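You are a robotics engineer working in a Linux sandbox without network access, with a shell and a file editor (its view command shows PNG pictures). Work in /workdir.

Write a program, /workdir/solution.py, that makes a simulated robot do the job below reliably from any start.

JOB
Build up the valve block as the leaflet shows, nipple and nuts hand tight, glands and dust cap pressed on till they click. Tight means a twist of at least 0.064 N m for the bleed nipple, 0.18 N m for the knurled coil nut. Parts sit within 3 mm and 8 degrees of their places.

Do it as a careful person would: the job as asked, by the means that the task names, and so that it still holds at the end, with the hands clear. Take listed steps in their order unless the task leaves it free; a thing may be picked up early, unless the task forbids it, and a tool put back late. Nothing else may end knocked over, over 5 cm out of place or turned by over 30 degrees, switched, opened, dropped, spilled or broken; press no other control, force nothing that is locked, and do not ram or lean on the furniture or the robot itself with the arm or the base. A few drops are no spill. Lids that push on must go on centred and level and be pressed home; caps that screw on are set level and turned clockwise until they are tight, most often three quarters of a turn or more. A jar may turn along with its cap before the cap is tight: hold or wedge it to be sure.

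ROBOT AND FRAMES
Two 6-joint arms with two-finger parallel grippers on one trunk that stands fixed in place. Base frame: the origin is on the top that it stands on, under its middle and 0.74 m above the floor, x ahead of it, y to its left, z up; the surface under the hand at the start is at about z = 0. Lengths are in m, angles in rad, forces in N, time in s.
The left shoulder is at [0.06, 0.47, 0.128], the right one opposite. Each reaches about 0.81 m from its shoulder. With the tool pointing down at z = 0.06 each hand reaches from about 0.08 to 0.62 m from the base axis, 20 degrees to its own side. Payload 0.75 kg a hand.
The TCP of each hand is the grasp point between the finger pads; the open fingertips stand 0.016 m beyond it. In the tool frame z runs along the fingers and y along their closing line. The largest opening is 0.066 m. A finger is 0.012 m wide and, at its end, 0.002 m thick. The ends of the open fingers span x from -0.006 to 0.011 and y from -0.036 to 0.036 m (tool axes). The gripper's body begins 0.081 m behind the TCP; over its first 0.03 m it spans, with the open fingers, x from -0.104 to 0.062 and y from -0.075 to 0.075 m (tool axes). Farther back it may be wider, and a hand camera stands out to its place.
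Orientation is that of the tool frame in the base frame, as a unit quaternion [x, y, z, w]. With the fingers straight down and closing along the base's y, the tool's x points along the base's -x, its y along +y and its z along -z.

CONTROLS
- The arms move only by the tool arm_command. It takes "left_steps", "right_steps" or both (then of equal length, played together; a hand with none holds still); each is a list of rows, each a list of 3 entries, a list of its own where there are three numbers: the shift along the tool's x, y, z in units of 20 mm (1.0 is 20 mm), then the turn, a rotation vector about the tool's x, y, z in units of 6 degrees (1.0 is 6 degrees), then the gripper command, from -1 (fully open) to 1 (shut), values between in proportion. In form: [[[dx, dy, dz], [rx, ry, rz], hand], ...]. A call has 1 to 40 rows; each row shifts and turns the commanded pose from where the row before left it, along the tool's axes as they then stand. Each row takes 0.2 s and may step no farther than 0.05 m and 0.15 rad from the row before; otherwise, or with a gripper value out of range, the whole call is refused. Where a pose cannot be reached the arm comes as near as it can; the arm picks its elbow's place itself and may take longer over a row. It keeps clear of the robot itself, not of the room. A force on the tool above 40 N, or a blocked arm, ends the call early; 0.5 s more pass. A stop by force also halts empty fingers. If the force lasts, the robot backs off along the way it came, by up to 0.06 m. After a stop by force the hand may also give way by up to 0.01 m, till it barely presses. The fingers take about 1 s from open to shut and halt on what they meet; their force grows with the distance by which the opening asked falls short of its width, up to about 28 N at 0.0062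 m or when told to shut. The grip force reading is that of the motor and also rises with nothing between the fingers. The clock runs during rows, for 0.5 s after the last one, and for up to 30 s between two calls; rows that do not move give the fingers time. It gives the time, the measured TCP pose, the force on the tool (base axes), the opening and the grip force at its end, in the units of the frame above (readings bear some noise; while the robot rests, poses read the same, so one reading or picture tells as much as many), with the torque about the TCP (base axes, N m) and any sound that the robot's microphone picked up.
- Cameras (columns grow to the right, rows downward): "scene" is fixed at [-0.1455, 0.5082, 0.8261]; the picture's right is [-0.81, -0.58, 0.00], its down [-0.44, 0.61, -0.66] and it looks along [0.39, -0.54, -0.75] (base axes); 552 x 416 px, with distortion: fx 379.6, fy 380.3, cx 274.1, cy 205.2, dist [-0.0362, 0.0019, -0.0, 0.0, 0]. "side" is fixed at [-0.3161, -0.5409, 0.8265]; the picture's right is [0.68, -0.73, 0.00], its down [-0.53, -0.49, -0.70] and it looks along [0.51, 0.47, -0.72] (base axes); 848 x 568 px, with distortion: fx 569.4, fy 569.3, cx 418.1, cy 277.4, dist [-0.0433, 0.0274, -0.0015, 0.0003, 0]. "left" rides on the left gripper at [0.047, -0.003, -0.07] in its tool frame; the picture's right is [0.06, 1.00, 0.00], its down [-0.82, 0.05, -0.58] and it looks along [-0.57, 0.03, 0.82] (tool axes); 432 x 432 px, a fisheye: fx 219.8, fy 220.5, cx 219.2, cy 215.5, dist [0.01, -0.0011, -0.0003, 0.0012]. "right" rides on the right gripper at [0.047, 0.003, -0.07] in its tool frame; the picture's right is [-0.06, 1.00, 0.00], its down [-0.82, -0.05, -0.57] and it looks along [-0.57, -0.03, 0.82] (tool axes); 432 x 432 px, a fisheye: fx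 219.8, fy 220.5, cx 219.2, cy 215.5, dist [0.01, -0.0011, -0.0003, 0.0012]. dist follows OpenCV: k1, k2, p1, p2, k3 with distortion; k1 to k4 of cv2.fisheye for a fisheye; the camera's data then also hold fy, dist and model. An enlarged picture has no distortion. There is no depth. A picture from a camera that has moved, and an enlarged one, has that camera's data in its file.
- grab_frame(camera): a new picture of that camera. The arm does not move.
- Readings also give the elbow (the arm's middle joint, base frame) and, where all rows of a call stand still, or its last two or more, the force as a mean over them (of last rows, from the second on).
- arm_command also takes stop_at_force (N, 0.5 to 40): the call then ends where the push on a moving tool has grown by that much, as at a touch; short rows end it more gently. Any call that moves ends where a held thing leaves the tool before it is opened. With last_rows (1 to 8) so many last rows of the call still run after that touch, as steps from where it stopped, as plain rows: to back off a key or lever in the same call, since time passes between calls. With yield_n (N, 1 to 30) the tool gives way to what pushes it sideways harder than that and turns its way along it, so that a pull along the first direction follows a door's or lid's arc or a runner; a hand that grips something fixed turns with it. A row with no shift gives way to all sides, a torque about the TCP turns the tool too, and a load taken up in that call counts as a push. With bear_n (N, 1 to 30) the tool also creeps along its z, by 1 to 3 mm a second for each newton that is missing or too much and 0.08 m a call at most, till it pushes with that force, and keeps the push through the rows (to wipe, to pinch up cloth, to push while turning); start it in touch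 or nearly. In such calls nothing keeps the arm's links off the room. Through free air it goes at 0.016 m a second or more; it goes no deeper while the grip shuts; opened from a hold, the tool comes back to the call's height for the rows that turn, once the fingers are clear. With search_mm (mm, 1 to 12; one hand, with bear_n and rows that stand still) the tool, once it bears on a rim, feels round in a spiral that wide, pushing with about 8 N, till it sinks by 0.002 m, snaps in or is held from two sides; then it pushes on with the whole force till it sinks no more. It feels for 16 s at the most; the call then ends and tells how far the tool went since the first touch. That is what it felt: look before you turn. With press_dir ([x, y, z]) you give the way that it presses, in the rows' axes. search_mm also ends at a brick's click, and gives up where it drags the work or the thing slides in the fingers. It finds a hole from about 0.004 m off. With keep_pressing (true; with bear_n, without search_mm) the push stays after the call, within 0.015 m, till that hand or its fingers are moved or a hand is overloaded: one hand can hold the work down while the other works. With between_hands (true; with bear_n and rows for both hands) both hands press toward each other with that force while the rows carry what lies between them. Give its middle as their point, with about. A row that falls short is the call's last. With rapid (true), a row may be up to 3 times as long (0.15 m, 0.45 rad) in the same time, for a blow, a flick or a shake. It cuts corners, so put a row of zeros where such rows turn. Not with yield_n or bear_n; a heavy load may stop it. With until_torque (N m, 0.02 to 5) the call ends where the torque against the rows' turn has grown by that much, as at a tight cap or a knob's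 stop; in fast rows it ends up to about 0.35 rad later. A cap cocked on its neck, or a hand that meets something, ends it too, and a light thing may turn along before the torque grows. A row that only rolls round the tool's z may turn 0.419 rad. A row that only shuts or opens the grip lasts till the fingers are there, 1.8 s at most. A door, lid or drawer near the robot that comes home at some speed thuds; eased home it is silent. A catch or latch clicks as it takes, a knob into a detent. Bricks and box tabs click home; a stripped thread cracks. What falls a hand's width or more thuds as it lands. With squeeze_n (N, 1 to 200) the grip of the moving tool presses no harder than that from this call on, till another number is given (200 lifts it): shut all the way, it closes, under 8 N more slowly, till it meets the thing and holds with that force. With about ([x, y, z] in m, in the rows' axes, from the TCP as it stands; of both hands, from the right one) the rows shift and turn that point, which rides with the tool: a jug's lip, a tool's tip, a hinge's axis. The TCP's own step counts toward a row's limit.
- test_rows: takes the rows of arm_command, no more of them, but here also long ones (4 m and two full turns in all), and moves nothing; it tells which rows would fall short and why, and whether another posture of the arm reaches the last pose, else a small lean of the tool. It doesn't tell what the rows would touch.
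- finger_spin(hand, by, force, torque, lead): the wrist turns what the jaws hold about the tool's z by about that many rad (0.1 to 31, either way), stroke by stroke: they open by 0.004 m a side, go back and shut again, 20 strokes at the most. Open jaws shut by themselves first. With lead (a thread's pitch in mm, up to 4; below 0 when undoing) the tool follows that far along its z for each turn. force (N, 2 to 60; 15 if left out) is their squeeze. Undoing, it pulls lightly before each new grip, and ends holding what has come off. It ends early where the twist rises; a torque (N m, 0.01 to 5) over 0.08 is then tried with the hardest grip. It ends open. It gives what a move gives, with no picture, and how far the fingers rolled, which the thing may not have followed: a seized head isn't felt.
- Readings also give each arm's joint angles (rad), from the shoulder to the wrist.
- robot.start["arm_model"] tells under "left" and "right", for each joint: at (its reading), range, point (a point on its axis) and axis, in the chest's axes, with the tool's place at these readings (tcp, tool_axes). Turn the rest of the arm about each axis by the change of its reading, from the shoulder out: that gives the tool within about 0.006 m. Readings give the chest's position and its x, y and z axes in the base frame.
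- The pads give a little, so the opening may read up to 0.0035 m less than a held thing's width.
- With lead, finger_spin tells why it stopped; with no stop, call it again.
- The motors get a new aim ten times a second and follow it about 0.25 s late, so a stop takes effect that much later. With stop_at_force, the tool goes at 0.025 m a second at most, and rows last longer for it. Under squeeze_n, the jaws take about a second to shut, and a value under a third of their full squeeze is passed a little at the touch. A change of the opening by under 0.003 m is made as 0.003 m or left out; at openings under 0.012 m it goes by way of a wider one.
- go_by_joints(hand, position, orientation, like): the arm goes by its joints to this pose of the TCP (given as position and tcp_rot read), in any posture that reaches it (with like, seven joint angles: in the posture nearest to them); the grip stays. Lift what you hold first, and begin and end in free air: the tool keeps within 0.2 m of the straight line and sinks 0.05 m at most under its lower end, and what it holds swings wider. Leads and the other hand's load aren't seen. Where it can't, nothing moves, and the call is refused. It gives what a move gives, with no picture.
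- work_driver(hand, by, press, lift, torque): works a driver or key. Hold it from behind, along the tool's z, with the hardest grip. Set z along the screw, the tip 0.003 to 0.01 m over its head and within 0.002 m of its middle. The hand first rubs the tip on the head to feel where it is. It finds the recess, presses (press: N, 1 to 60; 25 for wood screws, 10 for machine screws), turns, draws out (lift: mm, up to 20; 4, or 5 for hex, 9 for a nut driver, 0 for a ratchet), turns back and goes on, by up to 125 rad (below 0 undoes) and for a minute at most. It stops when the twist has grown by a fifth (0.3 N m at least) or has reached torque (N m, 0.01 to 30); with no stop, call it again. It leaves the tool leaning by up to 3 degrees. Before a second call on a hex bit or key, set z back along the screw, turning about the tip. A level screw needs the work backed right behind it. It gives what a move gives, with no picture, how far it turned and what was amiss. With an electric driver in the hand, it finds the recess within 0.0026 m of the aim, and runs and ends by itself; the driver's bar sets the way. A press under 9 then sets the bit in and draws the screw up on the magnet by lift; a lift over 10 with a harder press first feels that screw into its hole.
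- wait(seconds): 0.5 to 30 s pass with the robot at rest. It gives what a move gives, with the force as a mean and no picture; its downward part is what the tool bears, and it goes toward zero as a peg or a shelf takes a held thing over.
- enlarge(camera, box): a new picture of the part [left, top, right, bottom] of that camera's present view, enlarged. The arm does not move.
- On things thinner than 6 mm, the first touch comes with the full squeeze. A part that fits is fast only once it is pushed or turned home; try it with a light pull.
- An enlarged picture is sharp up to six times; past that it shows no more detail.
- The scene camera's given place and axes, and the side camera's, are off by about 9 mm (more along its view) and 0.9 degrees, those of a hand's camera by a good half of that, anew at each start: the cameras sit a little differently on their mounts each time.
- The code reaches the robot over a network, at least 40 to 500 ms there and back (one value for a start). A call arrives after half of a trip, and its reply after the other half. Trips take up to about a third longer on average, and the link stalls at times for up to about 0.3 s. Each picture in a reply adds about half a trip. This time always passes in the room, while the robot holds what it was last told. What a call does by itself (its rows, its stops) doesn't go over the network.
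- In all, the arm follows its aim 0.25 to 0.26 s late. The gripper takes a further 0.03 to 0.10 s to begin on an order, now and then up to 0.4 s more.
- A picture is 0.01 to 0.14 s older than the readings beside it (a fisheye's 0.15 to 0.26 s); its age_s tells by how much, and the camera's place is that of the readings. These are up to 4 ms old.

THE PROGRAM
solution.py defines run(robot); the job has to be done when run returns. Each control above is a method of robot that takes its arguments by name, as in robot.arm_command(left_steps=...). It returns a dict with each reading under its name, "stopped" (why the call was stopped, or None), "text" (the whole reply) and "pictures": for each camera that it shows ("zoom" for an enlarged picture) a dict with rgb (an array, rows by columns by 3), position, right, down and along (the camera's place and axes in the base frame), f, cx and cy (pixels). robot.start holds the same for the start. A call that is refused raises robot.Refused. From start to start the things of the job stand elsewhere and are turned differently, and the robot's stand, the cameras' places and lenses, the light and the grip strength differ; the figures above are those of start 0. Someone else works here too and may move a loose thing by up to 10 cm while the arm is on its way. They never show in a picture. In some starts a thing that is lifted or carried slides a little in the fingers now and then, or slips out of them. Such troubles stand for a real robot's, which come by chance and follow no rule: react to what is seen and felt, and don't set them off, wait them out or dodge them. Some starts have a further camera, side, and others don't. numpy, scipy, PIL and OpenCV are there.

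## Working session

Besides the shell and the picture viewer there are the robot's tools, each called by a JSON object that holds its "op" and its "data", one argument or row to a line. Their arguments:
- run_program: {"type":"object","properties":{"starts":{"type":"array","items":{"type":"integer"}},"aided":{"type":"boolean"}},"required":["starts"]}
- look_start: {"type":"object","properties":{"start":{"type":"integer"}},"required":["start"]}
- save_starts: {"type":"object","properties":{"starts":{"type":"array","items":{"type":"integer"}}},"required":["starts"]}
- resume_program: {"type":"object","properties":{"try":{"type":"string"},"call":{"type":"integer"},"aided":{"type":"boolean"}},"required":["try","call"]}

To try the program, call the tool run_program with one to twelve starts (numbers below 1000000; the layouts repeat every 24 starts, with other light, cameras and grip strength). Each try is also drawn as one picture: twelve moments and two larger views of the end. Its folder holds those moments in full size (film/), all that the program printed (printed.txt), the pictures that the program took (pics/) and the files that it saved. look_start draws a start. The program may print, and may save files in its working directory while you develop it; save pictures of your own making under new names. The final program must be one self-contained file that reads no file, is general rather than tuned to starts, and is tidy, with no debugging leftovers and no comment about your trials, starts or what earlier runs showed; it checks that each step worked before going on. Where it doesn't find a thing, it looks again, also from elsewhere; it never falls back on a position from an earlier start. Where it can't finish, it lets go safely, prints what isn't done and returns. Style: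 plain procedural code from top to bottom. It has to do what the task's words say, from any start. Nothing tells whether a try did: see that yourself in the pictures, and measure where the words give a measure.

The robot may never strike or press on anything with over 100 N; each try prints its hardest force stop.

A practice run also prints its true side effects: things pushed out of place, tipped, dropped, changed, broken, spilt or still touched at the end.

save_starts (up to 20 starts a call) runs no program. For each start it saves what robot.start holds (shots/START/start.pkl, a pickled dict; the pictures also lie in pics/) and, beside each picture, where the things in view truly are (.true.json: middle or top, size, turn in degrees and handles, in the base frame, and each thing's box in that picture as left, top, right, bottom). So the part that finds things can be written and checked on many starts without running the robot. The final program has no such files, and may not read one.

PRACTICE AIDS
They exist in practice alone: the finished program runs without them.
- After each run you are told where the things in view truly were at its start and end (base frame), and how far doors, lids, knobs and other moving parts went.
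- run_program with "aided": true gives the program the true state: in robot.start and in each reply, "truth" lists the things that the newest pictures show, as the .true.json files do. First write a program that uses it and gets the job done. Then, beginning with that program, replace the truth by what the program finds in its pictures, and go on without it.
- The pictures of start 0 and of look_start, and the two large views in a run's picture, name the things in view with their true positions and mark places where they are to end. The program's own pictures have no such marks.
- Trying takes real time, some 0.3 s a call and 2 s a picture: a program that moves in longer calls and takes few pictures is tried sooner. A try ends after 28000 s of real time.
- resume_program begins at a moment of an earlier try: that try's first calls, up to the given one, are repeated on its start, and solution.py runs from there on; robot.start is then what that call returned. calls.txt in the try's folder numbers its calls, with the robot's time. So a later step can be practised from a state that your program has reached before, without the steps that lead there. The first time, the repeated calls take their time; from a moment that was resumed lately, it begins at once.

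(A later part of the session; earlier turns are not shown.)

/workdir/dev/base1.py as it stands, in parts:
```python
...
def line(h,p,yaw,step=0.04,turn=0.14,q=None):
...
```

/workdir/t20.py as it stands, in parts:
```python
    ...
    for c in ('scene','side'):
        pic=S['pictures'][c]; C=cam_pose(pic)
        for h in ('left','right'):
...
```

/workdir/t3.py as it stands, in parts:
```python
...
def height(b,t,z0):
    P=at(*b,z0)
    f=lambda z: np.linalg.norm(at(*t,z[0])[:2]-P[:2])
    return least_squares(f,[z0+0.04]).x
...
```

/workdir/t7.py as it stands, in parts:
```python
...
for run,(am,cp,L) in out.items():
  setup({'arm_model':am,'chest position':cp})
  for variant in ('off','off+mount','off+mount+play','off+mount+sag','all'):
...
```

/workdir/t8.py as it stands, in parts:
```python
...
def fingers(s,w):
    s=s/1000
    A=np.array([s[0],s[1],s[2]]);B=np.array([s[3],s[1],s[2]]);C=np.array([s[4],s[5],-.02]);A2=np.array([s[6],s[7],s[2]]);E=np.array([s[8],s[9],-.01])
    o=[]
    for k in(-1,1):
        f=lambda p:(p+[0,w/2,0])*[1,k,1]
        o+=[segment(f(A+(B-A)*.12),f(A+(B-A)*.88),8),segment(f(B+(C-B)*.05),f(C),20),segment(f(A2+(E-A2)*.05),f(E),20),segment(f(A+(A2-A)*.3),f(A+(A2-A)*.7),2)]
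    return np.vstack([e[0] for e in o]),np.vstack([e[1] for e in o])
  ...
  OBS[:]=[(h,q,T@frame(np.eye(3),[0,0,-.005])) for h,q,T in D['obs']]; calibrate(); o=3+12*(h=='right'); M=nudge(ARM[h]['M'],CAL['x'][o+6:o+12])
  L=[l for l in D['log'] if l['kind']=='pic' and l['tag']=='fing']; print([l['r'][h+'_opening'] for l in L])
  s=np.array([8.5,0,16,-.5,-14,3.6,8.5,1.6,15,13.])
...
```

```bash
mkdir -p /workdir/src && cd /workdir/src && cat > a_geom.py <<'E'
"""Builds up the disconnect valve block as its leaflet shows.

Each hand camera is first calibrated on the block. The parts are then looked for on the
table and fitted in the leaflet's order. Every part is measured where it stands, again in
the fingers and once more in its place. Lengths are in m, unless a table says mm.
"""
import cv2
import numpy as np
from scipy.spatial.transform import Rotation

MM = 0.001
HANDS = ('left', 'right')

# The block's frame lies on the table under its middle, x toward the nipple, y toward the tubes.
BLOCK_HALF = (0.086, 0.050)
BLOCK_TOP = 0.050
TUBE_TOP = 0.102
BORES = [(-0.056, -0.025), (-0.002, -0.025)]
PORTS = [(0.056, -0.025)]
TUBES = [(-0.058, 0.025), (0.0, 0.025), (0.058, 0.025)]

# Sizes in mm from a part's own foot. outline: radius and height of its corners; rings: further
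# visible circles; rest: height of its foot where it is laid out; tips: height of the fingertips
# when it is held, width: its width there; mouth and seat: height of its foot over the table when
# it first meets its place and when it is home; squeeze: the grip in N.
KINDS = {
    'piston': dict(outline=[(13.9, 0), (14.7, 0.8), (14.7, 17.2), (13.9, 18), (6, 18), (6, 48.5), (4.5, 50)],
                   rings=[(14.7, 6.5), (14.7, 9.5)],
                   rest=0, tips=35, width=12, mouth=50, seat=20, squeeze=200, places=BORES),
    'gland': dict(outline=[(14.5, 0), (14.5, 8), (19, 8), (19, 16), (18, 17)], rings=[(6.4, 17)],
                  rest=0, tips=9.5, width=38, mouth=70, seat=42, squeeze=200, places=BORES),
    'nipple': dict(outline=[(5, 0), (5, 9), (7, 9), (7, 20), (6.1, 21), (3.1, 21), (3.1, 24.6), (4.2, 27),
                            (4.2, 28.5), (2.45, 32)], rings=[],
                   rest=21, tips=11.5, width=14, mouth=50, seat=41, squeeze=200, places=PORTS),
    'cap': dict(outline=[(7.2, 0), (7.2, 12), (5.5, 15)], rings=[],
                rest=0, tips=4, width=14.4, mouth=73, seat=62, squeeze=12, places=PORTS),
    'plunger': dict(outline=[(4.2, 0), (5.1, 0.9), (5.1, 45.1), (4.2, 46)], rings=[(5.1, 30), (5.1, 32)],
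                    rest=12, tips=34, width=10.2, mouth=102, seat=64, squeeze=200, places=TUBES),
    'seal': dict(outline=[(14, 0), (14, 4), (13, 5)], rings=[(9.2, 5)],
                 rest=30, tips=-1, width=28, mouth=102, seat=50, squeeze=5, places=TUBES),
    'coil': dict(outline=[(17.5, 0), (19, 1.5), (19, 38.5), (17.5, 40)], rings=[(9.5, 40), (8.3, 38.8)],
                 rest=0, tips=22, width=38, mouth=102, seat=55, squeeze=200, places=TUBES),
    'nut': dict(outline=[(13, 0), (13, 20.5), (11.5, 22)], rings=[],
                rest=0, tips=4, width=26, mouth=102, seat=95, squeeze=200, places=TUBES),
}

ARM = {}
WORLD = {}


class Trouble(Exception):
    """A step could not be done."""


# ---------------------------------------------------------------- frames

def rot(vector):
    return cv2.Rodrigues(np.asarray(vector, float))[0]


def rot_z(angle):
    return rot([0, 0, angle])


def rotvec(matrix):
    return Rotation.from_matrix(matrix).as_rotvec()


def frame(axes, place):
    pose = np.eye(4)
    pose[:3, :3] = axes
    pose[:3, 3] = place
    return pose


def upright(place, yaw=0.0):
    return frame(rot_z(yaw), place)


def inverse(pose):
    return frame(pose[:3, :3].T, -pose[:3, :3].T @ pose[:3, 3])


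def apply(pose, points):
    return np.asarray(points) @ pose[:3, :3].T + pose[:3, 3]


def nudged(pose, change):
    return pose @ frame(rot(change[3:]), change[:3])


def shifted(pose, shift):
    return frame(pose[:3, :3], pose[:3, 3] + shift)


def yaw_of(pose):
    return np.arctan2(pose[1, 0] - pose[0, 1], pose[0, 0] + pose[1, 1])


def tilt_of(pose):
    return np.arccos(np.clip(pose[2, 2], -1, 1))


def wrap(angle, period=2 * np.pi):
    return (angle + period / 2) % period - period / 2


def squared_up(columns):
    u, _, vt = np.linalg.svd(np.array(columns, float).T)
    return u @ vt


E
cat > b_arm.py <<'E'
# ---------------------------------------------------------------- arms

JOINTS = [0, 1, 3, 4, 5, 6]
SLIDING = np.array([2.5, 11, 7, 2, 3, 2.5]) * 0.001     # how far a moving joint trails its aim, rad
STICKING = np.array([3, 13, 10, 3, 6, 4]) * 0.001       # how far off its aim a joint may rest, rad
STIFFNESS = np.array([43, 265, 227, 10.4, 37, 10.4])    # N m per rad
PAD = np.array([0.003, 0, 0.016])                       # between the fingertips, in the tool frame
WRIST = 0.2                                             # from the TCP back to the wrist's middle
STRETCH = 0.587                                         # from the shoulder to the wrist at the most
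FULLY_OPEN = 0.066


def learn_arms(start):
    chest = np.array(start['chest position'])
    for hand in HANDS:
        model = start['arm_model'][hand]
        axes = np.array(model['axis'])[JOINTS]
        points = np.array(model['point'])[JOINTS] + chest
        tool = frame(squared_up(model['tool_axes']), np.array(model['tcp']) + chest)
        lens = start['pictures'][hand]
        zero = np.array(model['at'])[JOINTS]
        ARM[hand] = dict(zero=zero, axes=axes / np.linalg.norm(axes, axis=1)[:, None], points=points, tool=tool,
                         limits=np.array(model['range'])[JOINTS], shoulder=points[1], side=np.sign(points[1][1]),
                         lens=lens, mount=inverse(tool) @ camera_pose(lens), error=np.zeros(12),
                         q=zero, aim=zero, drift=np.zeros(6), opening=FULLY_OPEN, reply=start, sounds='')


def forward(hand, q):
    """Gives the tool's pose as it is read at the joint angles q, and its Jacobian."""
    arm = ARM[hand]
    pose = np.eye(4)
    axes, points = np.empty((6, 3)), np.empty((6, 3))
    for i in range(6):
        axes[i] = pose[:3, :3] @ arm['axes'][i]
        points[i] = apply(pose, arm['points'][i])
        turn = rot(arm['axes'][i] * (q[i] - arm['zero'][i]))
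        pose = pose @ frame(turn, arm['points'][i] - turn @ arm['points'][i])
    pose = pose @ arm['tool']
    return pose, np.vstack([np.cross(axes, pose[:3, 3] - points).T, axes.T])


def pose_gap(goal, pose):
    return np.r_[goal[:3, 3] - pose[:3, 3], rotvec(goal[:3, :3] @ pose[:3, :3].T)]


def backward(hand, goal, q):
    """Gives the joint angles near q at which the tool's pose reads as goal."""
    q = np.array(q, float)
    for _ in range(30):
        pose, jacobian = forward(hand, q)
        step = np.linalg.solve(jacobian.T @ jacobian + 1e-6 * np.eye(6), jacobian.T @ pose_gap(goal, pose))
        q += step * min(1, 0.4 / max(np.abs(step).max(), 1e-9))
        q[2] = max(q[2], 0.2)
        if np.abs(step).max() < 1e-5:
            break
    return q


def true_tool(hand, q=None):
    arm = ARM[hand]
    return forward(hand, (arm['q'] if q is None else q) + arm['error'][:6])[0]


def true_mount(hand):
    return nudged(ARM[hand]['mount'], ARM[hand]['error'][6:])


def bearing(hand, place):
    way = np.asarray(place)[:2] - ARM[hand]['shoulder'][:2]
    return np.arctan2(way[1], way[0])


def roll_of(hand, pose):
    """Gives how far the tool is turned about the vertical, out of the arm's own plane."""
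    return wrap(np.arctan2(-pose[0, 1], pose[1, 1]) - bearing(hand, apply(pose, [0, 0, -WRIST])))


def tool_axes(yaw, lean=0.0):
    """Gives the axes of a tool that points down, leant about its closing line."""
    return rot_z(yaw) @ np.diag([-1.0, 1, -1]) @ rot([0, lean, 0])


def joints_for(hand, pose, near=None):
    """Gives the joint readings at which the tool truly has this pose."""
    arm = ARM[hand]
    if near is None:
        near = [-arm['side'] * bearing(hand, pose[:3, 3]), 0.2, 1.5, 0, 1.4, arm['side'] * roll_of(hand, pose)]
    return backward(hand, pose, near + arm['error'][:6]) - arm['error'][:6]


def reach_left(hand, pose):
    """Gives the room left before the arm is stretched or the wrist is wound up, in m."""
    arm = ARM[hand]
    stretch = np.linalg.norm(apply(pose, [0, 0, -WRIST]) - arm['shoulder'])
    return min(STRETCH - stretch, stretch - 0.125, (2.85 - abs(roll_of(hand, pose))) * 0.1)


def take_reply(hand, reply):
    arm = ARM[hand]
    read = frame(Rotation.from_quat(reply[hand + '_tcp_rot']).as_matrix(), reply[hand + '_position'])
    q = np.array(reply[hand + '_joint angles'])[JOINTS]
    pose, jacobian = forward(hand, q)
    weights = 1 / np.array([0.00006] * 3 + [0.0008] * 3)
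    system = np.vstack([jacobian * weights[:, None], np.eye(6) / 0.0004])
    arm['q'] = q + np.linalg.lstsq(system, np.r_[pose_gap(read, pose) * weights, np.zeros(6)], rcond=None)[0]
    arm['reply'] = reply
    arm['sounds'] += reply['text'].lower()


def sag(hand, q):
    """Gives by how much the joints come to rest beyond their aims under the arm's weight."""
    lever = -forward(hand, q)[1][2]
    return np.array([0, 0.05 * lever[1] - 0.006, 0.035 * lever[2], 0, 0, 0]) + ARM[hand]['drift']


def fix_aim(robot, hand):
    """Makes the pose that the rows count from known again. The hand must be in free air."""
    arm = ARM[hand]
    aim = arm['q'] - sag(hand, arm['q'])
    pose = forward(hand, aim)[0]
    try:
        take_reply(hand, robot.go_by_joints(hand=hand, position=pose[:3, 3].tolist(),
                                            orientation=Rotation.from_matrix(pose[:3, :3]).as_quat().tolist(),
                                            like=arm['reply'][hand + '_joint angles']))
    except robot.Refused:
        return
    arm['aim'] = aim
    arm['unsure'] = False


def play(robot, hand, aims, opening=None, **options):
    """Sends joint aims as rows. Gives the reason if the robot stopped them."""
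    arm = ARM[hand]
    if opening is not None:
        arm['opening'] = float(np.clip(opening, 0, FULLY_OPEN))
    grip = 1 - 2 * arm['opening'] / FULLY_OPEN
    rows, passed, last = [], [], arm['aim']
    pose = forward(hand, last)[0]
    for aim in aims:
        gap = pose_gap(forward(hand, aim)[0], pose)
        count = int(max(np.linalg.norm(gap[:3]) / 0.046, np.linalg.norm(gap[3:]) / 0.14)) + 1
        for between in np.linspace(last, aim, count + 1)[1:]:
            after = forward(hand, between)[0]
            step = inverse(pose) @ after
            rows.append([(step[:3, 3] / 0.02).tolist(), (rotvec(step[:3, :3]) / np.radians(6)).tolist(), grip])
            passed.append(between)
            pose = after
        last = aim
    for first in range(0, len(rows), 40):
        reply = robot.arm_command(**{hand + '_steps': rows[first:first + 40]}, **options)
        take_reply(hand, reply)
        arm['aim'] = passed[first:first + 40][-1]
        if reply['stopped']:
            arm['aim'] = arm['q'] - sag(hand, arm['q'])
            arm['unsure'] = True
            return reply['stopped']
    return None


def straight(hand, start, end, pace=0.03):
    """Gives joint angles from start to end that keep the TCP on a straight line."""
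    a, b = forward(hand, start)[0], forward(hand, end)[0]
    turn = max(np.abs(end - start).max(), np.linalg.norm(pose_gap(b, a)[3:]))
    count = int(max(np.linalg.norm(b[:3, 3] - a[:3, 3]) / pace, turn / 0.115)) + 2
    evenly = np.arange(1, count + 1) / count
    way, bend = [], 0
    for share in evenly - 0.5 * np.sin(2 * np.pi * evenly) / (2 * np.pi) * min(1, 6 / count):
        guess = start + (end - start) * share
        pose = frame(forward(hand, guess)[0][:3, :3], a[:3, 3] + (b[:3, 3] - a[:3, 3]) * share)
        way.append(backward(hand, pose, guess + bend))
        bend = way[-1] - guess
    return way


def follow(robot, hand, way, push=0.0, opening=None, **options):
    """Moves through the joint angles of way, ahead of weight and friction, bearing down with push N."""
    aims, last = [], ARM[hand]['q']
    moving = np.zeros(6)
    for q in way:
        moving = np.clip(moving + (q - last) / 0.003, -1, 1)
        load = -forward(hand, q)[1][2] * push / STIFFNESS
        aims.append(q - sag(hand, q) + SLIDING * np.clip(moving + load / 0.003, -1, 1) + load)
        last = q
    return play(robot, hand, aims, opening, **options)


def go(robot, hand, pose, pace=0.03, **options):
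    """Moves the tool straight to a pose nearby."""
    q = ARM[hand]['q']
    return follow(robot, hand, straight(hand, q, joints_for(hand, pose, q), pace), **options)


def settle(robot, hand, goal, point, within, tries=5):
    """Brings a point of the tool to where it is at the joint angles goal.

    A fading shiver frees the joints from friction; what is still missing is added to the next aim.
    """
    arm = ARM[hand]
    for attempt in range(tries + 1):
        miss = apply(true_tool(hand), point) - apply(true_tool(hand, goal), point)
        if attempt == tries or (np.hypot(*miss[:2]) < within and abs(miss[2]) < 0.0012):
            break
        middle = goal - sag(hand, goal)
        shiver = [middle + STICKING * size * (-1) ** i for i, size in enumerate(np.linspace(1.9, 0.6, 10))]
        if play(robot, hand, shiver + [middle]):
            break
        arm['drift'] = np.clip(arm['drift'] + 0.5 * (arm['q'] - goal), -0.03, 0.03)
    return miss


def set_fingers(robot, hand, opening, **options):
    play(robot, hand, [ARM[hand]['aim']], opening, **options)
    return ARM[hand]['reply'][hand + '_opening']


E
cat > c_vision.py <<'E'
# ---------------------------------------------------------------- pictures

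def camera_pose(picture):
    return frame(squared_up([picture['right'], picture['down'], picture['along']]), picture['position'])


def project(picture, points):
    """Gives the pixels of points that are given in the camera's frame."""
    middle = [picture['cx'], picture['cy']]
    if picture.get('model') == 'fisheye':
        off = np.hypot(points[:, 0], points[:, 1]) + 1e-12
        angle = np.arctan2(off, points[:, 2])
        bent = angle * np.polyval([*picture['dist'][3::-1], 1], angle ** 2)
        return points[:, :2] * (bent / off)[:, None] * [picture['f'], picture['fy']] + middle
    return picture['f'] * points[:, :2] / np.maximum(points[:, 2:], 1e-4) + middle


def inside(picture, pixels, border=3):
    size = np.array(picture['rgb'].shape[1::-1])
    return ((pixels > border) & (pixels < size - 1 - border)).all(axis=-1)


def unhidden(picture, pixels):
    """Tells which pixels lie in the picture and beside the fingers."""
    seen = inside(picture, pixels)
    u, v = np.round(pixels[seen]).astype(int).T
    seen[seen] = picture['fingers'][v, u] == 0
    return seen


def finger_outline(gap):
    """Gives the corners of the finger on the tool's +y side, for jaws that are gap apart."""
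    corners = [(9, 0, 16), (-2, 0, 16), (9, 2.5, 16), (-2, 2.5, 16), (14, 2, -10), (14, 14.5, -10),
               (-15, 3, -20), (-15, 18, -20), (18, 5, -45), (18, 28, -45), (-20, 5, -45), (-20, 28, -45)]
    return np.array(corners) * MM + [0, gap / 2, 0]


def photograph(robot, hand, box):
    """Takes an enlarged picture and adds the camera's true pose and a mask of the fingers to it."""
    arm = ARM[hand]
    picture = dict(robot.enlarge(camera=hand, box=[int(round(b)) for b in box])['pictures']['zoom'])
    arm['q'] = backward(hand, camera_pose(picture) @ inverse(arm['mount']), arm['q'])
    picture['q'] = arm['q']
    picture['pose'] = true_tool(hand) @ true_mount(hand)
    picture['soft'] = cv2.GaussianBlur(np.sqrt(picture['rgb'].astype(np.float32)) * 16, (0, 0), 0.9)
    picture['fingers'] = np.zeros(picture['rgb'].shape[:2], np.uint8)
    for side in (1, -1):
        corners = finger_outline(arm['reply'][hand + '_opening']) * [1, side, 1]
        pixels = np.clip(project(picture, apply(inverse(true_mount(hand)), corners)), -9000, 9000)
        cv2.fillConvexPoly(picture['fingers'], cv2.convexHull(pixels.astype(np.int32)), 1)
    return picture


def photograph_around(robot, hand, points, margin):
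    """Takes an enlarged picture that holds these points with a margin round them."""
    local = apply(inverse(true_tool(hand) @ true_mount(hand)), points)
    pixels = project(ARM[hand]['lens'], local)
    low, high = pixels.min(axis=0), pixels.max(axis=0)
    half = (high - low).max() / 2 + margin * ARM[hand]['lens']['f'] / np.linalg.norm(local, axis=1).mean()
    half = np.clip(half, 40, 150)
    middle = np.clip((low + high) / 2, half, np.array(ARM[hand]['lens']['rgb'].shape[1::-1]) - half)
    return photograph(robot, hand, np.r_[middle - half, middle + half])


# An edge model is a function of the eye's place. It gives points on the edges that can be
# seen from there, with the edges' directions, in the thing's own frame.

def circle(x, y, z, radius, count=40):
    angle = np.arange(count) * 2 * np.pi / count
    return (np.c_[x + radius * np.cos(angle), y + radius * np.sin(angle), np.full(count, z)],
            np.c_[-np.sin(angle), np.cos(angle), np.zeros(count)])


def segment(start, end, count=8):
    start, end = np.array(start, float), np.array(end, float)
    shares = (np.arange(count) + 0.5) / count
    return start + shares[:, None] * (end - start), np.tile((end - start) / np.linalg.norm(end - start), (count, 1))


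def flanks(x, y, low, high, radius, eye, count=8):
    way = eye[:2] - [x, y]
    facing, spread = np.arctan2(way[1], way[0]), np.arccos(min(radius / np.linalg.norm(way), 1))
    return [segment([x + radius * np.cos(a), y + radius * np.sin(a), low],
                    [x + radius * np.cos(a), y + radius * np.sin(a), high], count)
            for a in (facing + spread, facing - spread)]


def hidden(points, eye, posts):
    """Tells which points lie behind upright cylinders (x, y, low, high, radius)."""
    behind = np.zeros(len(points), bool)
    way = eye - points
    for x, y, low, high, radius in posts:
        enter, leave = np.sort(np.clip((np.array([[low], [high]]) - points[:, 2]) / (way[:, 2] + 1e-12), 0, 1), axis=0)
        off = points[:, :2] - [x, y]
        nearest = np.clip(-(off * way[:, :2]).sum(1) / ((way[:, :2] ** 2).sum(1) + 1e-12), enter, leave)
        behind |= (leave > enter + 1e-4) & (np.linalg.norm(off + nearest[:, None] * way[:, :2], axis=1) < radius)
    return behind


def visible(edges, eye, posts):
    points, directions = np.vstack([e[0] for e in edges]), np.vstack([e[1] for e in edges])
    seen = ~hidden(points, eye, posts)
    return points[seen], directions[seen]


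def posts_of(kind, foot=(0, 0, 0), grown=-0.00015):
    outline = np.array(KINDS[kind]['outline']) * MM
    return [(foot[0], foot[1], foot[2] + a[1], foot[2] + b[1], min(a[0], b[0]) + grown)
            for a, b in zip(outline, outline[1:]) if b[1] > a[1]]


def key_edges(kind, eye):
    """Gives the edges that show how a part is turned: the nipple's hexagon, the coil's connector."""
    if kind == 'coil':
        corners = np.array([(7, 18.5, 36), (7, 28.8, 36), (-7, 28.8, 36), (-7, 18.5, 36)]) * MM
        return [segment(a, b) for a, b in zip(corners, corners[1:])]
    edges = []
    if kind == 'nipple':
        for facing in np.arange(6) * np.pi / 3:
            turn = rot_z(facing) * MM
            edges.append(segment(turn @ [7, -4, 20], turn @ [7, 4, 20], 6))
            edges.append(segment(turn @ [6.1, -3.5, 21], turn @ [6.1, 3.5, 21], 4))
            if (turn.T @ eye)[0] > 0.01 * MM:
                edges.append(segment(turn @ [7, -4, 9], turn @ [7, 4, 9], 6))
                edges += [segment(turn @ [7, y, 9], turn @ [7, y, 20], 4) for y in (-4.04, 4.04)]
    return edges


def part_model(kind, sunk=-1.0, keyed=True):
    """Gives the edge model of a part that is hidden up to sunk over its foot."""
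    outline = [c for c in KINDS[kind]['outline'] if kind != 'nipple' or not 6 < c[0] < 8]
    outline, rings = np.array(outline) * MM, np.array(KINDS[kind]['rings']) * MM

    def model(eye):
        edges = [circle(0, 0, z, radius, 24 + int(radius / 0.0008)) for radius, z in [*outline, *rings]]
        for a, b in zip(outline, outline[1:]):
            if a[0] == b[0] and b[1] - a[1] > 0.003:
                edges += flanks(0, 0, a[1], b[1], a[0], eye, 3 + int((b[1] - a[1]) / 0.003))
        posts = posts_of(kind)
        if kind == 'coil':
            posts[-1] = (0, 0, 0.0385, 0.0386, 0.0188)
        points, directions = visible(edges + (key_edges(kind, eye) if keyed else []), eye, posts)
        return points[points[:, 2] > sunk], directions[points[:, 2] > sunk]
    return model


def block_model(eye):
    """Gives the edges of the block that the parts fitted so far leave in sight."""
    x, y = BLOCK_HALF
    corners = [(-x, -y, BLOCK_TOP), (x, -y, BLOCK_TOP), (x, y, BLOCK_TOP), (-x, y, BLOCK_TOP)]
    edges = [segment(corners[i - 1], corners[i], 40 if i % 2 else 24) for i in range(4)]
    edges += [circle(*bore, BLOCK_TOP, 0.0155) for bore in BORES] + [circle(*PORTS[0], BLOCK_TOP, 0.0056, 20)]
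    posts = []
    for tube in TUBES:
        edges += [circle(*tube, TUBE_TOP - 0.0002, 0.0055, 24)]
        edges += flanks(*tube, BLOCK_TOP + 0.005, TUBE_TOP - 0.003, 0.008, eye)
        posts.append((*tube, BLOCK_TOP, TUBE_TOP - 0.0007, 0.0077))
    for kind, place in WORLD['fitted']:
        posts += posts_of(kind, (*place, KINDS[kind]['seat'] * MM), 0.001)
    return visible(edges, eye, posts)


def edge_normals(picture, pose, points, directions):
    pixels = project(picture, apply(pose, points))
    along = project(picture, apply(pose, points + 1e-4 * directions)) - pixels
    along /= np.linalg.norm(along, axis=1)[:, None] + 1e-12
    return pixels, np.c_[-along[:, 1], along[:, 0]]


def find_edges(picture, pixels, normals, reach):
    """Looks for an edge within reach across each pixel. Gives where it is and whether there is one."""
    steps = np.arange(-reach - 1, reach + 1.01, 0.5)
    along = np.c_[-normals[:, 1], normals[:, 0]]
    profile = 0
    for aside in (-1.5, 0, 1.5):
        grid = ((pixels + aside * along)[:, None] + steps[None, :, None] * normals[:, None]).astype(np.float32)
        profile = profile + cv2.remap(picture['soft'], grid[..., 0], grid[..., 1], cv2.INTER_LINEAR,
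                                      borderMode=cv2.BORDER_REPLICATE) / 3
    steps, slope = steps[1:-1], np.sqrt(((profile[:, 2:] - profile[:, :-2]) ** 2).mean(2))
    peaks = np.zeros_like(slope)
    peaks[:, 1:-1] = slope[:, 1:-1] * ((slope[:, 1:-1] >= slope[:, :-2]) & (slope[:, 1:-1] > slope[:, 2:]))
    liking = np.minimum(peaks, 25) ** 0.7 * np.exp(-0.5 * (steps / (0.6 * reach)) ** 2)
    best, rows = np.clip(liking.argmax(1), 1, len(steps) - 2), np.arange(len(pixels))
    a, b, c = slope[rows, best - 1], slope[rows, best], slope[rows, best + 1]
    offset = steps[best] + 0.25 * np.clip((a - c) / np.minimum(a - 2 * b + c, -1e-6), -1, 1)
    return pixels + offset[:, None] * normals, peaks[rows, best] > 2.5


def edge_maps(soft, full=8.0, spread=3):
    """Gives, for twelve directions across an edge, how clearly such an edge lies near each pixel."""
    across_x, across_y = cv2.Sobel(soft, cv2.CV_32F, 1, 0) / 8, cv2.Sobel(soft, cv2.CV_32F, 0, 1) / 8
    maps = []
    for angle in np.arange(12) * np.pi / 12:
        cos, sin = np.float32(np.cos(angle)), np.float32(np.sin(angle))
        across = np.linalg.norm(across_x * cos + across_y * sin, axis=2)
        along = np.linalg.norm(across_y * cos - across_x * sin, axis=2)
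        clear = cv2.dilate(np.clip((across - 2 * along) / full, 0, 1), np.ones((spread, spread)))
        maps.append(cv2.GaussianBlur(clear, (0, 0), 1.2))
    return maps


def direction_bins(normals):
    return np.round(np.arctan2(normals[:, 1], normals[:, 0]) / np.pi * 12).astype(int) % 12


def best_shift(picture, pose, model, reach):
    """Slides the model's edges over the picture. Gives the shift in pixels at which they match best."""
    if 'edges' not in picture:
        picture['edges'] = edge_maps(picture['soft'])
    pixels, normals = edge_normals(picture, pose, *model(inverse(pose)[:3, 3]))
    seen = unhidden(picture, pixels)
    maps = [np.pad(m, reach) for m in picture['edges']]
    match = np.zeros((2 * reach + 1, 2 * reach + 1), np.float32)
    for (u, v), k in zip(np.round(pixels[seen]).astype(int), direction_bins(normals[seen])):
        match += maps[k][v:v + 2 * reach + 1, u:u + 2 * reach + 1]
    return np.array(np.unravel_index(match.argmax(), match.shape)[::-1]) - reach


def slid(picture, pose, model, reach, ways):
    """Moves a pose (in the camera's frame) along two of its own directions to the best match."""
    for _ in range(2):
        middle = model(inverse(pose)[:3, 3])[0].mean(axis=0)
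        pixels = project(picture, apply(pose, np.vstack([middle, middle + np.array(ways) * MM])))
        amounts = np.linalg.solve((pixels[1:] - pixels[0]).T, best_shift(picture, pose, model, reach))
        pose = pose @ upright(amounts @ np.array(ways) * MM)
        reach = min(reach, 12)
    return pose


def fit(picture, pose, model, doubt, reaches=(6, 4, 3, 2, 2), expected=None):
    """Fits a pose (in the camera's frame) to the edges. Gives it and the share of edges that agree.

    doubt tells how far the pose may lie from the expected one, along and about its own axes.
    """
    expected = pose if expected is None else expected
    prior = np.diag(1 / np.array(doubt) ** 2)
    share = 0.0
    for reach in reaches:
        points, directions = model(inverse(pose)[:3, 3])
        pixels, normals = edge_normals(picture, pose, points, directions)
        seen = unhidden(picture, pixels)
        if seen.sum() < 15:
            return pose, 0.0
        found, there = find_edges(picture, pixels[seen], normals[seen], reach)
        points, normals, found = points[seen][there], normals[seen][there], found[there]
        for narrowing in (1, 1.5, 2, 2.5):
            misses = [((project(picture, apply(nudged(pose, change), points)) - found) * normals).sum(1)
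                      for change in np.vstack([np.zeros(6), np.eye(6) * 1e-5])]
            jacobian = (np.array(misses[1:]) - misses[0]).T / 1e-5
            weights = 1 / (1 + (misses[0] / max(0.5, reach * 0.4 / narrowing)) ** 2) ** 2
            away = inverse(expected) @ pose
            pull = jacobian.T @ (weights * misses[0]) + prior @ np.r_[away[:3, 3], rotvec(away[:3, :3])]
            pose = nudged(pose, -np.linalg.solve(jacobian.T @ (jacobian * weights[:, None]) + prior, pull))
        share = (np.abs(misses[0]) < 1.0).sum() / seen.sum()
    return pose, share


def top_view(picture, layer, height, corner, size, step):
    """Redraws a layer of the picture as seen from straight above, true for things at this height."""
    x, y = np.meshgrid(corner[0] + np.arange(size[0]) * step, corner[1] + np.arange(size[1]) * step)
    local = apply(inverse(picture['pose']), np.c_[x.ravel(), y.ravel(), np.full(x.size, height)])
    grid = project(picture, local).astype(np.float32).reshape(*x.shape, 2)
    return cv2.remap(layer, grid[..., 0], grid[..., 1], cv2.INTER_LINEAR)


E
cat > d_room.py <<'E'
# ---------------------------------------------------------------- keeping clear

MAST = (np.array([0, 0, 0.087]), np.array([-0.163, 0, 0.571]))
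CARRY = 0.126       # a thing or fingertip at this height passes over everything on the table


def box_points(xs, ys, zs, step=14):
    grid = np.meshgrid(*[np.linspace(a, b, int((b - a) / step) + 2) for a, b in (xs, ys)], zs)
    return np.stack(grid, axis=-1).reshape(-1, 3) * MM


BODY = np.vstack([box_points((-28, 28), (-75, 75), (-72, -111)), box_points((-106, -42), (-24, 24), (-88, -150)),
                  box_points((42, 63), (-20, 20), (-56, -95)), box_points((-35, 35), (-35, 35), (-150, -210), 30)])


def hand_points(gap):
    corners = finger_outline(gap)
    finger = np.vstack([corners] + [corners[a] + (corners[b] - corners[a]) * share for share in (0.25, 0.5, 0.75)
                                    for a, b in ((2, 5), (3, 7), (5, 9), (7, 11), (2, 3), (5, 7), (2, 7))])
    return np.vstack([finger, finger * [1, -1, 1], BODY])


def standing_things(leave_out=(), skip=None):
    """Gives all that stands on the table or the block as cylinders (x, y, top, radius)."""
    things = [(0, 0, 0.045, 0.047), (0, 0, 0.1, 0.036)]
    for hand in HANDS:
        things += [(*ARM[hand]['shoulder'][:2], 0.02, 0.105), (*ARM[hand]['shoulder'][:2], 0.16, 0.055)]
    things += WORLD['racks']
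    for part in WORLD['parts']:
        if part is not skip:
            things += [(x, y, high, radius) for x, y, _, high, radius in posts_of(part['kind'], part['foot'], 0.001)]
            if part['kind'] == 'coil':
                things.append((*part['foot'][:2], 0.036, 0.03))
    if 'block' in WORLD:
        posts = [(*tube, 0, TUBE_TOP, 0.008) for tube in TUBES]
        for kind, place in WORLD['fitted']:
            posts += posts_of(kind, (*place, KINDS[kind]['seat'] * MM), 0.001)
        things += [(*apply(WORLD['block'], [x, y, 0])[:2], high, radius)
                   for x, y, _, high, radius in posts if (x, y) not in leave_out]
    return np.array(things)


def clearance(points, things, over_block=False):
    """Gives how near the points come to the things, the block, the mast and the leaflet."""
    middle = points.mean(axis=0)
    near = things[(things[:, 2] > points[:, 2].min() - 0.03)
                  & (np.linalg.norm(things[:, :2] - middle[:2], axis=1) < things[:, 3] + 0.2)]
    way = MAST[1] - MAST[0]
    along = np.clip((points - MAST[0]) @ way / (way @ way), 0, 1)
    least = np.linalg.norm(points - MAST[0] - along[:, None] * way, axis=1).min() - 0.03
    low = points[points[:, 2] < 0.19]
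    if len(near) and len(low):
        aside = np.hypot(low[:, None, 0] - near[:, 0], low[:, None, 1] - near[:, 1]) - near[:, 3]
        least = min(least, np.maximum(aside, low[:, None, 2] - near[:, 2]).min())
    if 'block' in WORLD:
        x, y, z = apply(inverse(WORLD['block']), points).T
        if not over_block:
            least = min(least, np.max([abs(x) - BLOCK_HALF[0], abs(y) - BLOCK_HALF[1], z - BLOCK_TOP], axis=0).min(),
                        np.max([abs(x) - 0.117, abs(y) - 0.043, z - 0.009], axis=0).min())
        least = min(least, np.max([0.89 * (0.19 + 0.5 * z - y), abs(x) - 0.26, z - 0.29], axis=0).min())
    return least


def discomfort(room):
    """Turns a clearance into a cost that is nil from 25 mm on and steep under 5 mm."""
    return max(0, 0.025 - room) / 0.025 + max(0, 0.005 - room) / 0.001


def within_reach(hand, pose):
    """Gives the pose, drawn toward the shoulder as far as the arm's length needs."""
    way = apply(pose, [0, 0, -WRIST]) - ARM[hand]['shoulder']
    allowed = np.sqrt(max((STRETCH - 0.002) ** 2 - way[2] ** 2, 0.01))
    return shifted(pose, np.r_[way[:2] * min(0, allowed / np.hypot(*way[:2]) - 1), 0])


def travel(robot, hand, goal, hanging=0.0, opening=None):
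    """Moves up, across and down to goal by the clearest of a few ways. hanging: a load's depth under the tips."""
    arm = ARM[hand]
    if arm.get('unsure'):
        go(robot, hand, within_reach(hand, shifted(true_tool(hand), [0, 0, 0.02])))
        fix_aim(robot, hand)
    here, things = true_tool(hand), standing_things()
    points = hand_points(max(arm['reply'][hand + '_opening'], opening or 0))

    def raised(pose):
        return within_reach(hand, shifted(pose, [0, 0, max(0, CARRY + hanging - apply(pose, PAD)[2])]))

    corners = [arm['q'], joints_for(hand, raised(here), arm['q']), joints_for(hand, raised(goal))]
    corners.append(joints_for(hand, goal, corners[2]))
    a, b = true_tool(hand, corners[1]), true_tool(hand, corners[2])
    detours = [[]]
    for x in (0.2, 0.25):
        for y in (0.1, 0.22):
            for share in (0, 0.5, 1):
                place = [x, y * arm['side'], max(a[2, 3], b[2, 3])]
                roll = roll_of(hand, a) + share * (roll_of(hand, b) - roll_of(hand, a))
                detours.append([joints_for(hand, frame(tool_axes(bearing(hand, place) + roll), place))])
    best = None
    for detour in detours:
        stops = [corners[1], *detour, corners[2]]
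        across = [q for start, end in zip(stops, stops[1:]) for q in straight(hand, start, end)]
        rooms = [clearance(apply(true_tool(hand, q), points), things) for q in across]
        shortfall = min(0.008, rooms[0], rooms[-1]) - min(rooms)
        if best is None or shortfall < best[0]:
            best = shortfall, across
        if shortfall < 0.002:
            break
    way = straight(hand, corners[0], corners[1], 0.015) if np.abs(corners[1] - corners[0]).max() > 0.01 else []
    way += best[1]
    if np.abs(corners[3] - corners[2]).max() > 0.001:
        way += straight(hand, corners[2], corners[3], 0.02)
    return follow(robot, hand, way, opening=opening)


def viewpoint(hand, spot, height, aside=0.02, yaws=None, lean=0.0):
    """Gives a clear tool pose whose camera looks down on spot from this height, a little from aside."""
    things, points = standing_things(), hand_points(FULLY_OPEN)
    roll = roll_of(hand, true_tool(hand))
    choices = []
    for yaw in bearing(hand, spot) + np.arange(-2.7, 2.71, 0.3) if yaws is None else yaws:
        axes = tool_axes(yaw, lean)
        eye = np.r_[np.asarray(spot)[:2], 0] + rot_z(yaw) @ [-aside, 0, height]
        wanted = frame(axes, eye - axes @ ARM[hand]['mount'][:3, 3])
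        pose = within_reach(hand, wanted)
        cost = discomfort(clearance(apply(pose, points), things)) + 30 * np.linalg.norm(pose[:3, 3] - wanted[:3, 3])
        choices.append((cost + 0.2 * abs(roll_of(hand, pose) - roll) + 50 * (reach_left(hand, pose) < 0), pose))
    return min(choices, key=lambda choice: choice[0])[1]


def park(robot, hand):
    place = [0.24, 0.41 * ARM[hand]['side'], 0.27]
    roll = np.clip(roll_of(hand, true_tool(hand)), -1, 1)
    travel(robot, hand, frame(tool_axes(bearing(hand, place) + roll), place))


def make_way(robot, hand):
    """Takes the other hand aside before this one works."""
    if WORLD.get('busy') not in (None, hand):
        park(robot, WORLD['busy'])
    WORLD['busy'] = hand


E
cat > e_block.py <<'E'
# ---------------------------------------------------------------- the block and the calibration

FREE = (0.1, 0.1, 0.1, 1, 1, 1)
LEVEL = [(1, 0, 0), (0, 1, 0)]


def search_block(picture):
    """Looks for the block anywhere in the picture. Gives its pose in the camera's frame and the agreement."""
    step, corner, size, rim = 0.002, (-0.05, -0.25), 250, 60
    view = top_view(picture, picture['soft'], BLOCK_TOP, corner, (size, size), step)
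    maps = [np.pad(m, rim) for m in edge_maps(view, 12.0, 4)]
    points, directions = block_model(np.array([0, 0, 1.0]))
    flat = points[:, 2] < BLOCK_TOP + MM
    guesses = []
    for yaw in np.radians(np.arange(0, 360, 4)):
        cells = np.round((points[flat] @ rot_z(yaw).T)[:, :2] / step).astype(int) + rim
        bins = direction_bins(directions[flat] @ rot_z(yaw + np.pi / 2).T)
        match = sum(maps[k][v:v + size, u:u + size] for (u, v), k in zip(cells, bins))
        v, u = np.unravel_index(match.argmax(), match.shape)
        guesses.append((match.max(), upright([corner[0] + u * step, corner[1] + v * step, 0], yaw)))
    guesses.sort(key=lambda guess: -guess[0])
    fits = [fit(picture, inverse(picture['pose']) @ pose, block_model, FREE, (12, 10, 8, 6, 4, 3, 2, 2))
            for _, pose in guesses[:8]]
    return max(fits, key=lambda result: result[1])


def calibrate():
    """Finds the block's pose, the joints' offsets and the cameras' seats that explain all views of the block."""
    doubt = np.r_[1, 1, 10, ([0.03, 0.01, 0.01, 0.06, 0.03, 0.04] + [0.006] * 3 + [0.008] * 3) * 2]
    middle = upright([0, 0, 0.06])

    def misfit(values):
        WORLD['block'] = upright([values[0], values[1], 0], values[2])
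        ARM['left']['error'], ARM['right']['error'] = values[3:15], values[15:]
        gaps = [pose_gap(true_tool(hand, q) @ true_mount(hand) @ seen @ middle, WORLD['block'] @ middle)
                for hand, q, seen in WORLD['views']]
        gaps = np.array(gaps) / ([0.0003] * 3 + [0.0025] * 3)
        return np.r_[values / doubt, gaps.ravel()]

    values = np.r_[WORLD['block'][:2, 3], yaw_of(WORLD['block']), ARM['left']['error'], ARM['right']['error']]
    for _ in range(3):
        now = misfit(values)
        jacobian = np.array([misfit(values + change) - now for change in np.eye(27) * 1e-6]).T / 1e-6
        values = values - np.linalg.lstsq(jacobian, now, rcond=None)[0]
    return np.abs(misfit(values)[27:]).reshape(-1, 6).max(axis=1)


def view_block(robot, hand, anywhere):
    """Photographs the block and calibrates anew. Tells whether the block was seen."""
    if anywhere:
        picture = photograph(robot, hand, [65, 0, 365, 300])
        seen, share = search_block(picture)
    else:
        corners = [(x * BLOCK_HALF[0], y * BLOCK_HALF[1], BLOCK_TOP) for x in (-1, 1) for y in (-1, 1)]
        picture = photograph_around(robot, hand, apply(WORLD['block'], corners), 0.015)
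        seen = slid(picture, inverse(picture['pose']) @ WORLD['block'], block_model, 50, LEVEL)
        seen, share = fit(picture, seen, block_model, FREE, (10, 8, 6, 4, 3, 2, 2))
    if share < 0.65:
        return False
    if not WORLD['views']:
        WORLD['block'] = picture['pose'] @ seen
    WORLD['views'].append((hand, picture['q'], seen))
    misfits = calibrate()
    if misfits.max() > 6 and len(misfits) > 2:
        del WORLD['views'][misfits.argmax()]
        calibrate()
    return True


def calibrate_hand(robot, hand):
    make_way(robot, hand)
    side = ARM[hand]['side']
    for x, y in ((0.2, 0.05), (0.25, 0.08), (0.17, 0.1), (0.3, 0.1), (0.22, 0.15)):
        travel(robot, hand, frame(tool_axes(0), [x, y * side, 0.23]))
        if view_block(robot, hand, True):
            break
    else:
        raise Trouble('the valve block was not found')
    middle = apply(WORLD['block'], [0, 0, 0.06])
    heading = bearing(hand, middle)
    things, points = standing_things(), hand_points(FULLY_OPEN)
    for roll, inward, sideways in ((2.4, 0.15, 0), (1.6, 0.55, 0), (0.8, 0.25, 0.4), (0, 0.05, 0), (-0.5, 0.5, 0),
                                   (-1.2, 0.2, -0.3), (-2.3, 0.2, 0.1), (-1.5, 0.45, 0.3), (0.3, 0.3, -0.3)):
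        lean = rot(rot_z(heading) @ [sideways * -side, -inward, 0])
        for outward in np.arange(0, 0.08, 0.01):
            axes = lean @ tool_axes(heading + roll * side)
            pose = within_reach(hand, frame(axes, middle + axes @ [-0.02, 0, -0.115] + [outward, 0, outward / 3]))
            if clearance(apply(pose, points), things) > 0.025:
                travel(robot, hand, pose)
                view_block(robot, hand, False)
                break
    if sum(view[0] == hand for view in WORLD['views']) < 5:
        raise Trouble('the %s camera could not be calibrated on the block' % hand)


E
```

```text
(no output)
```

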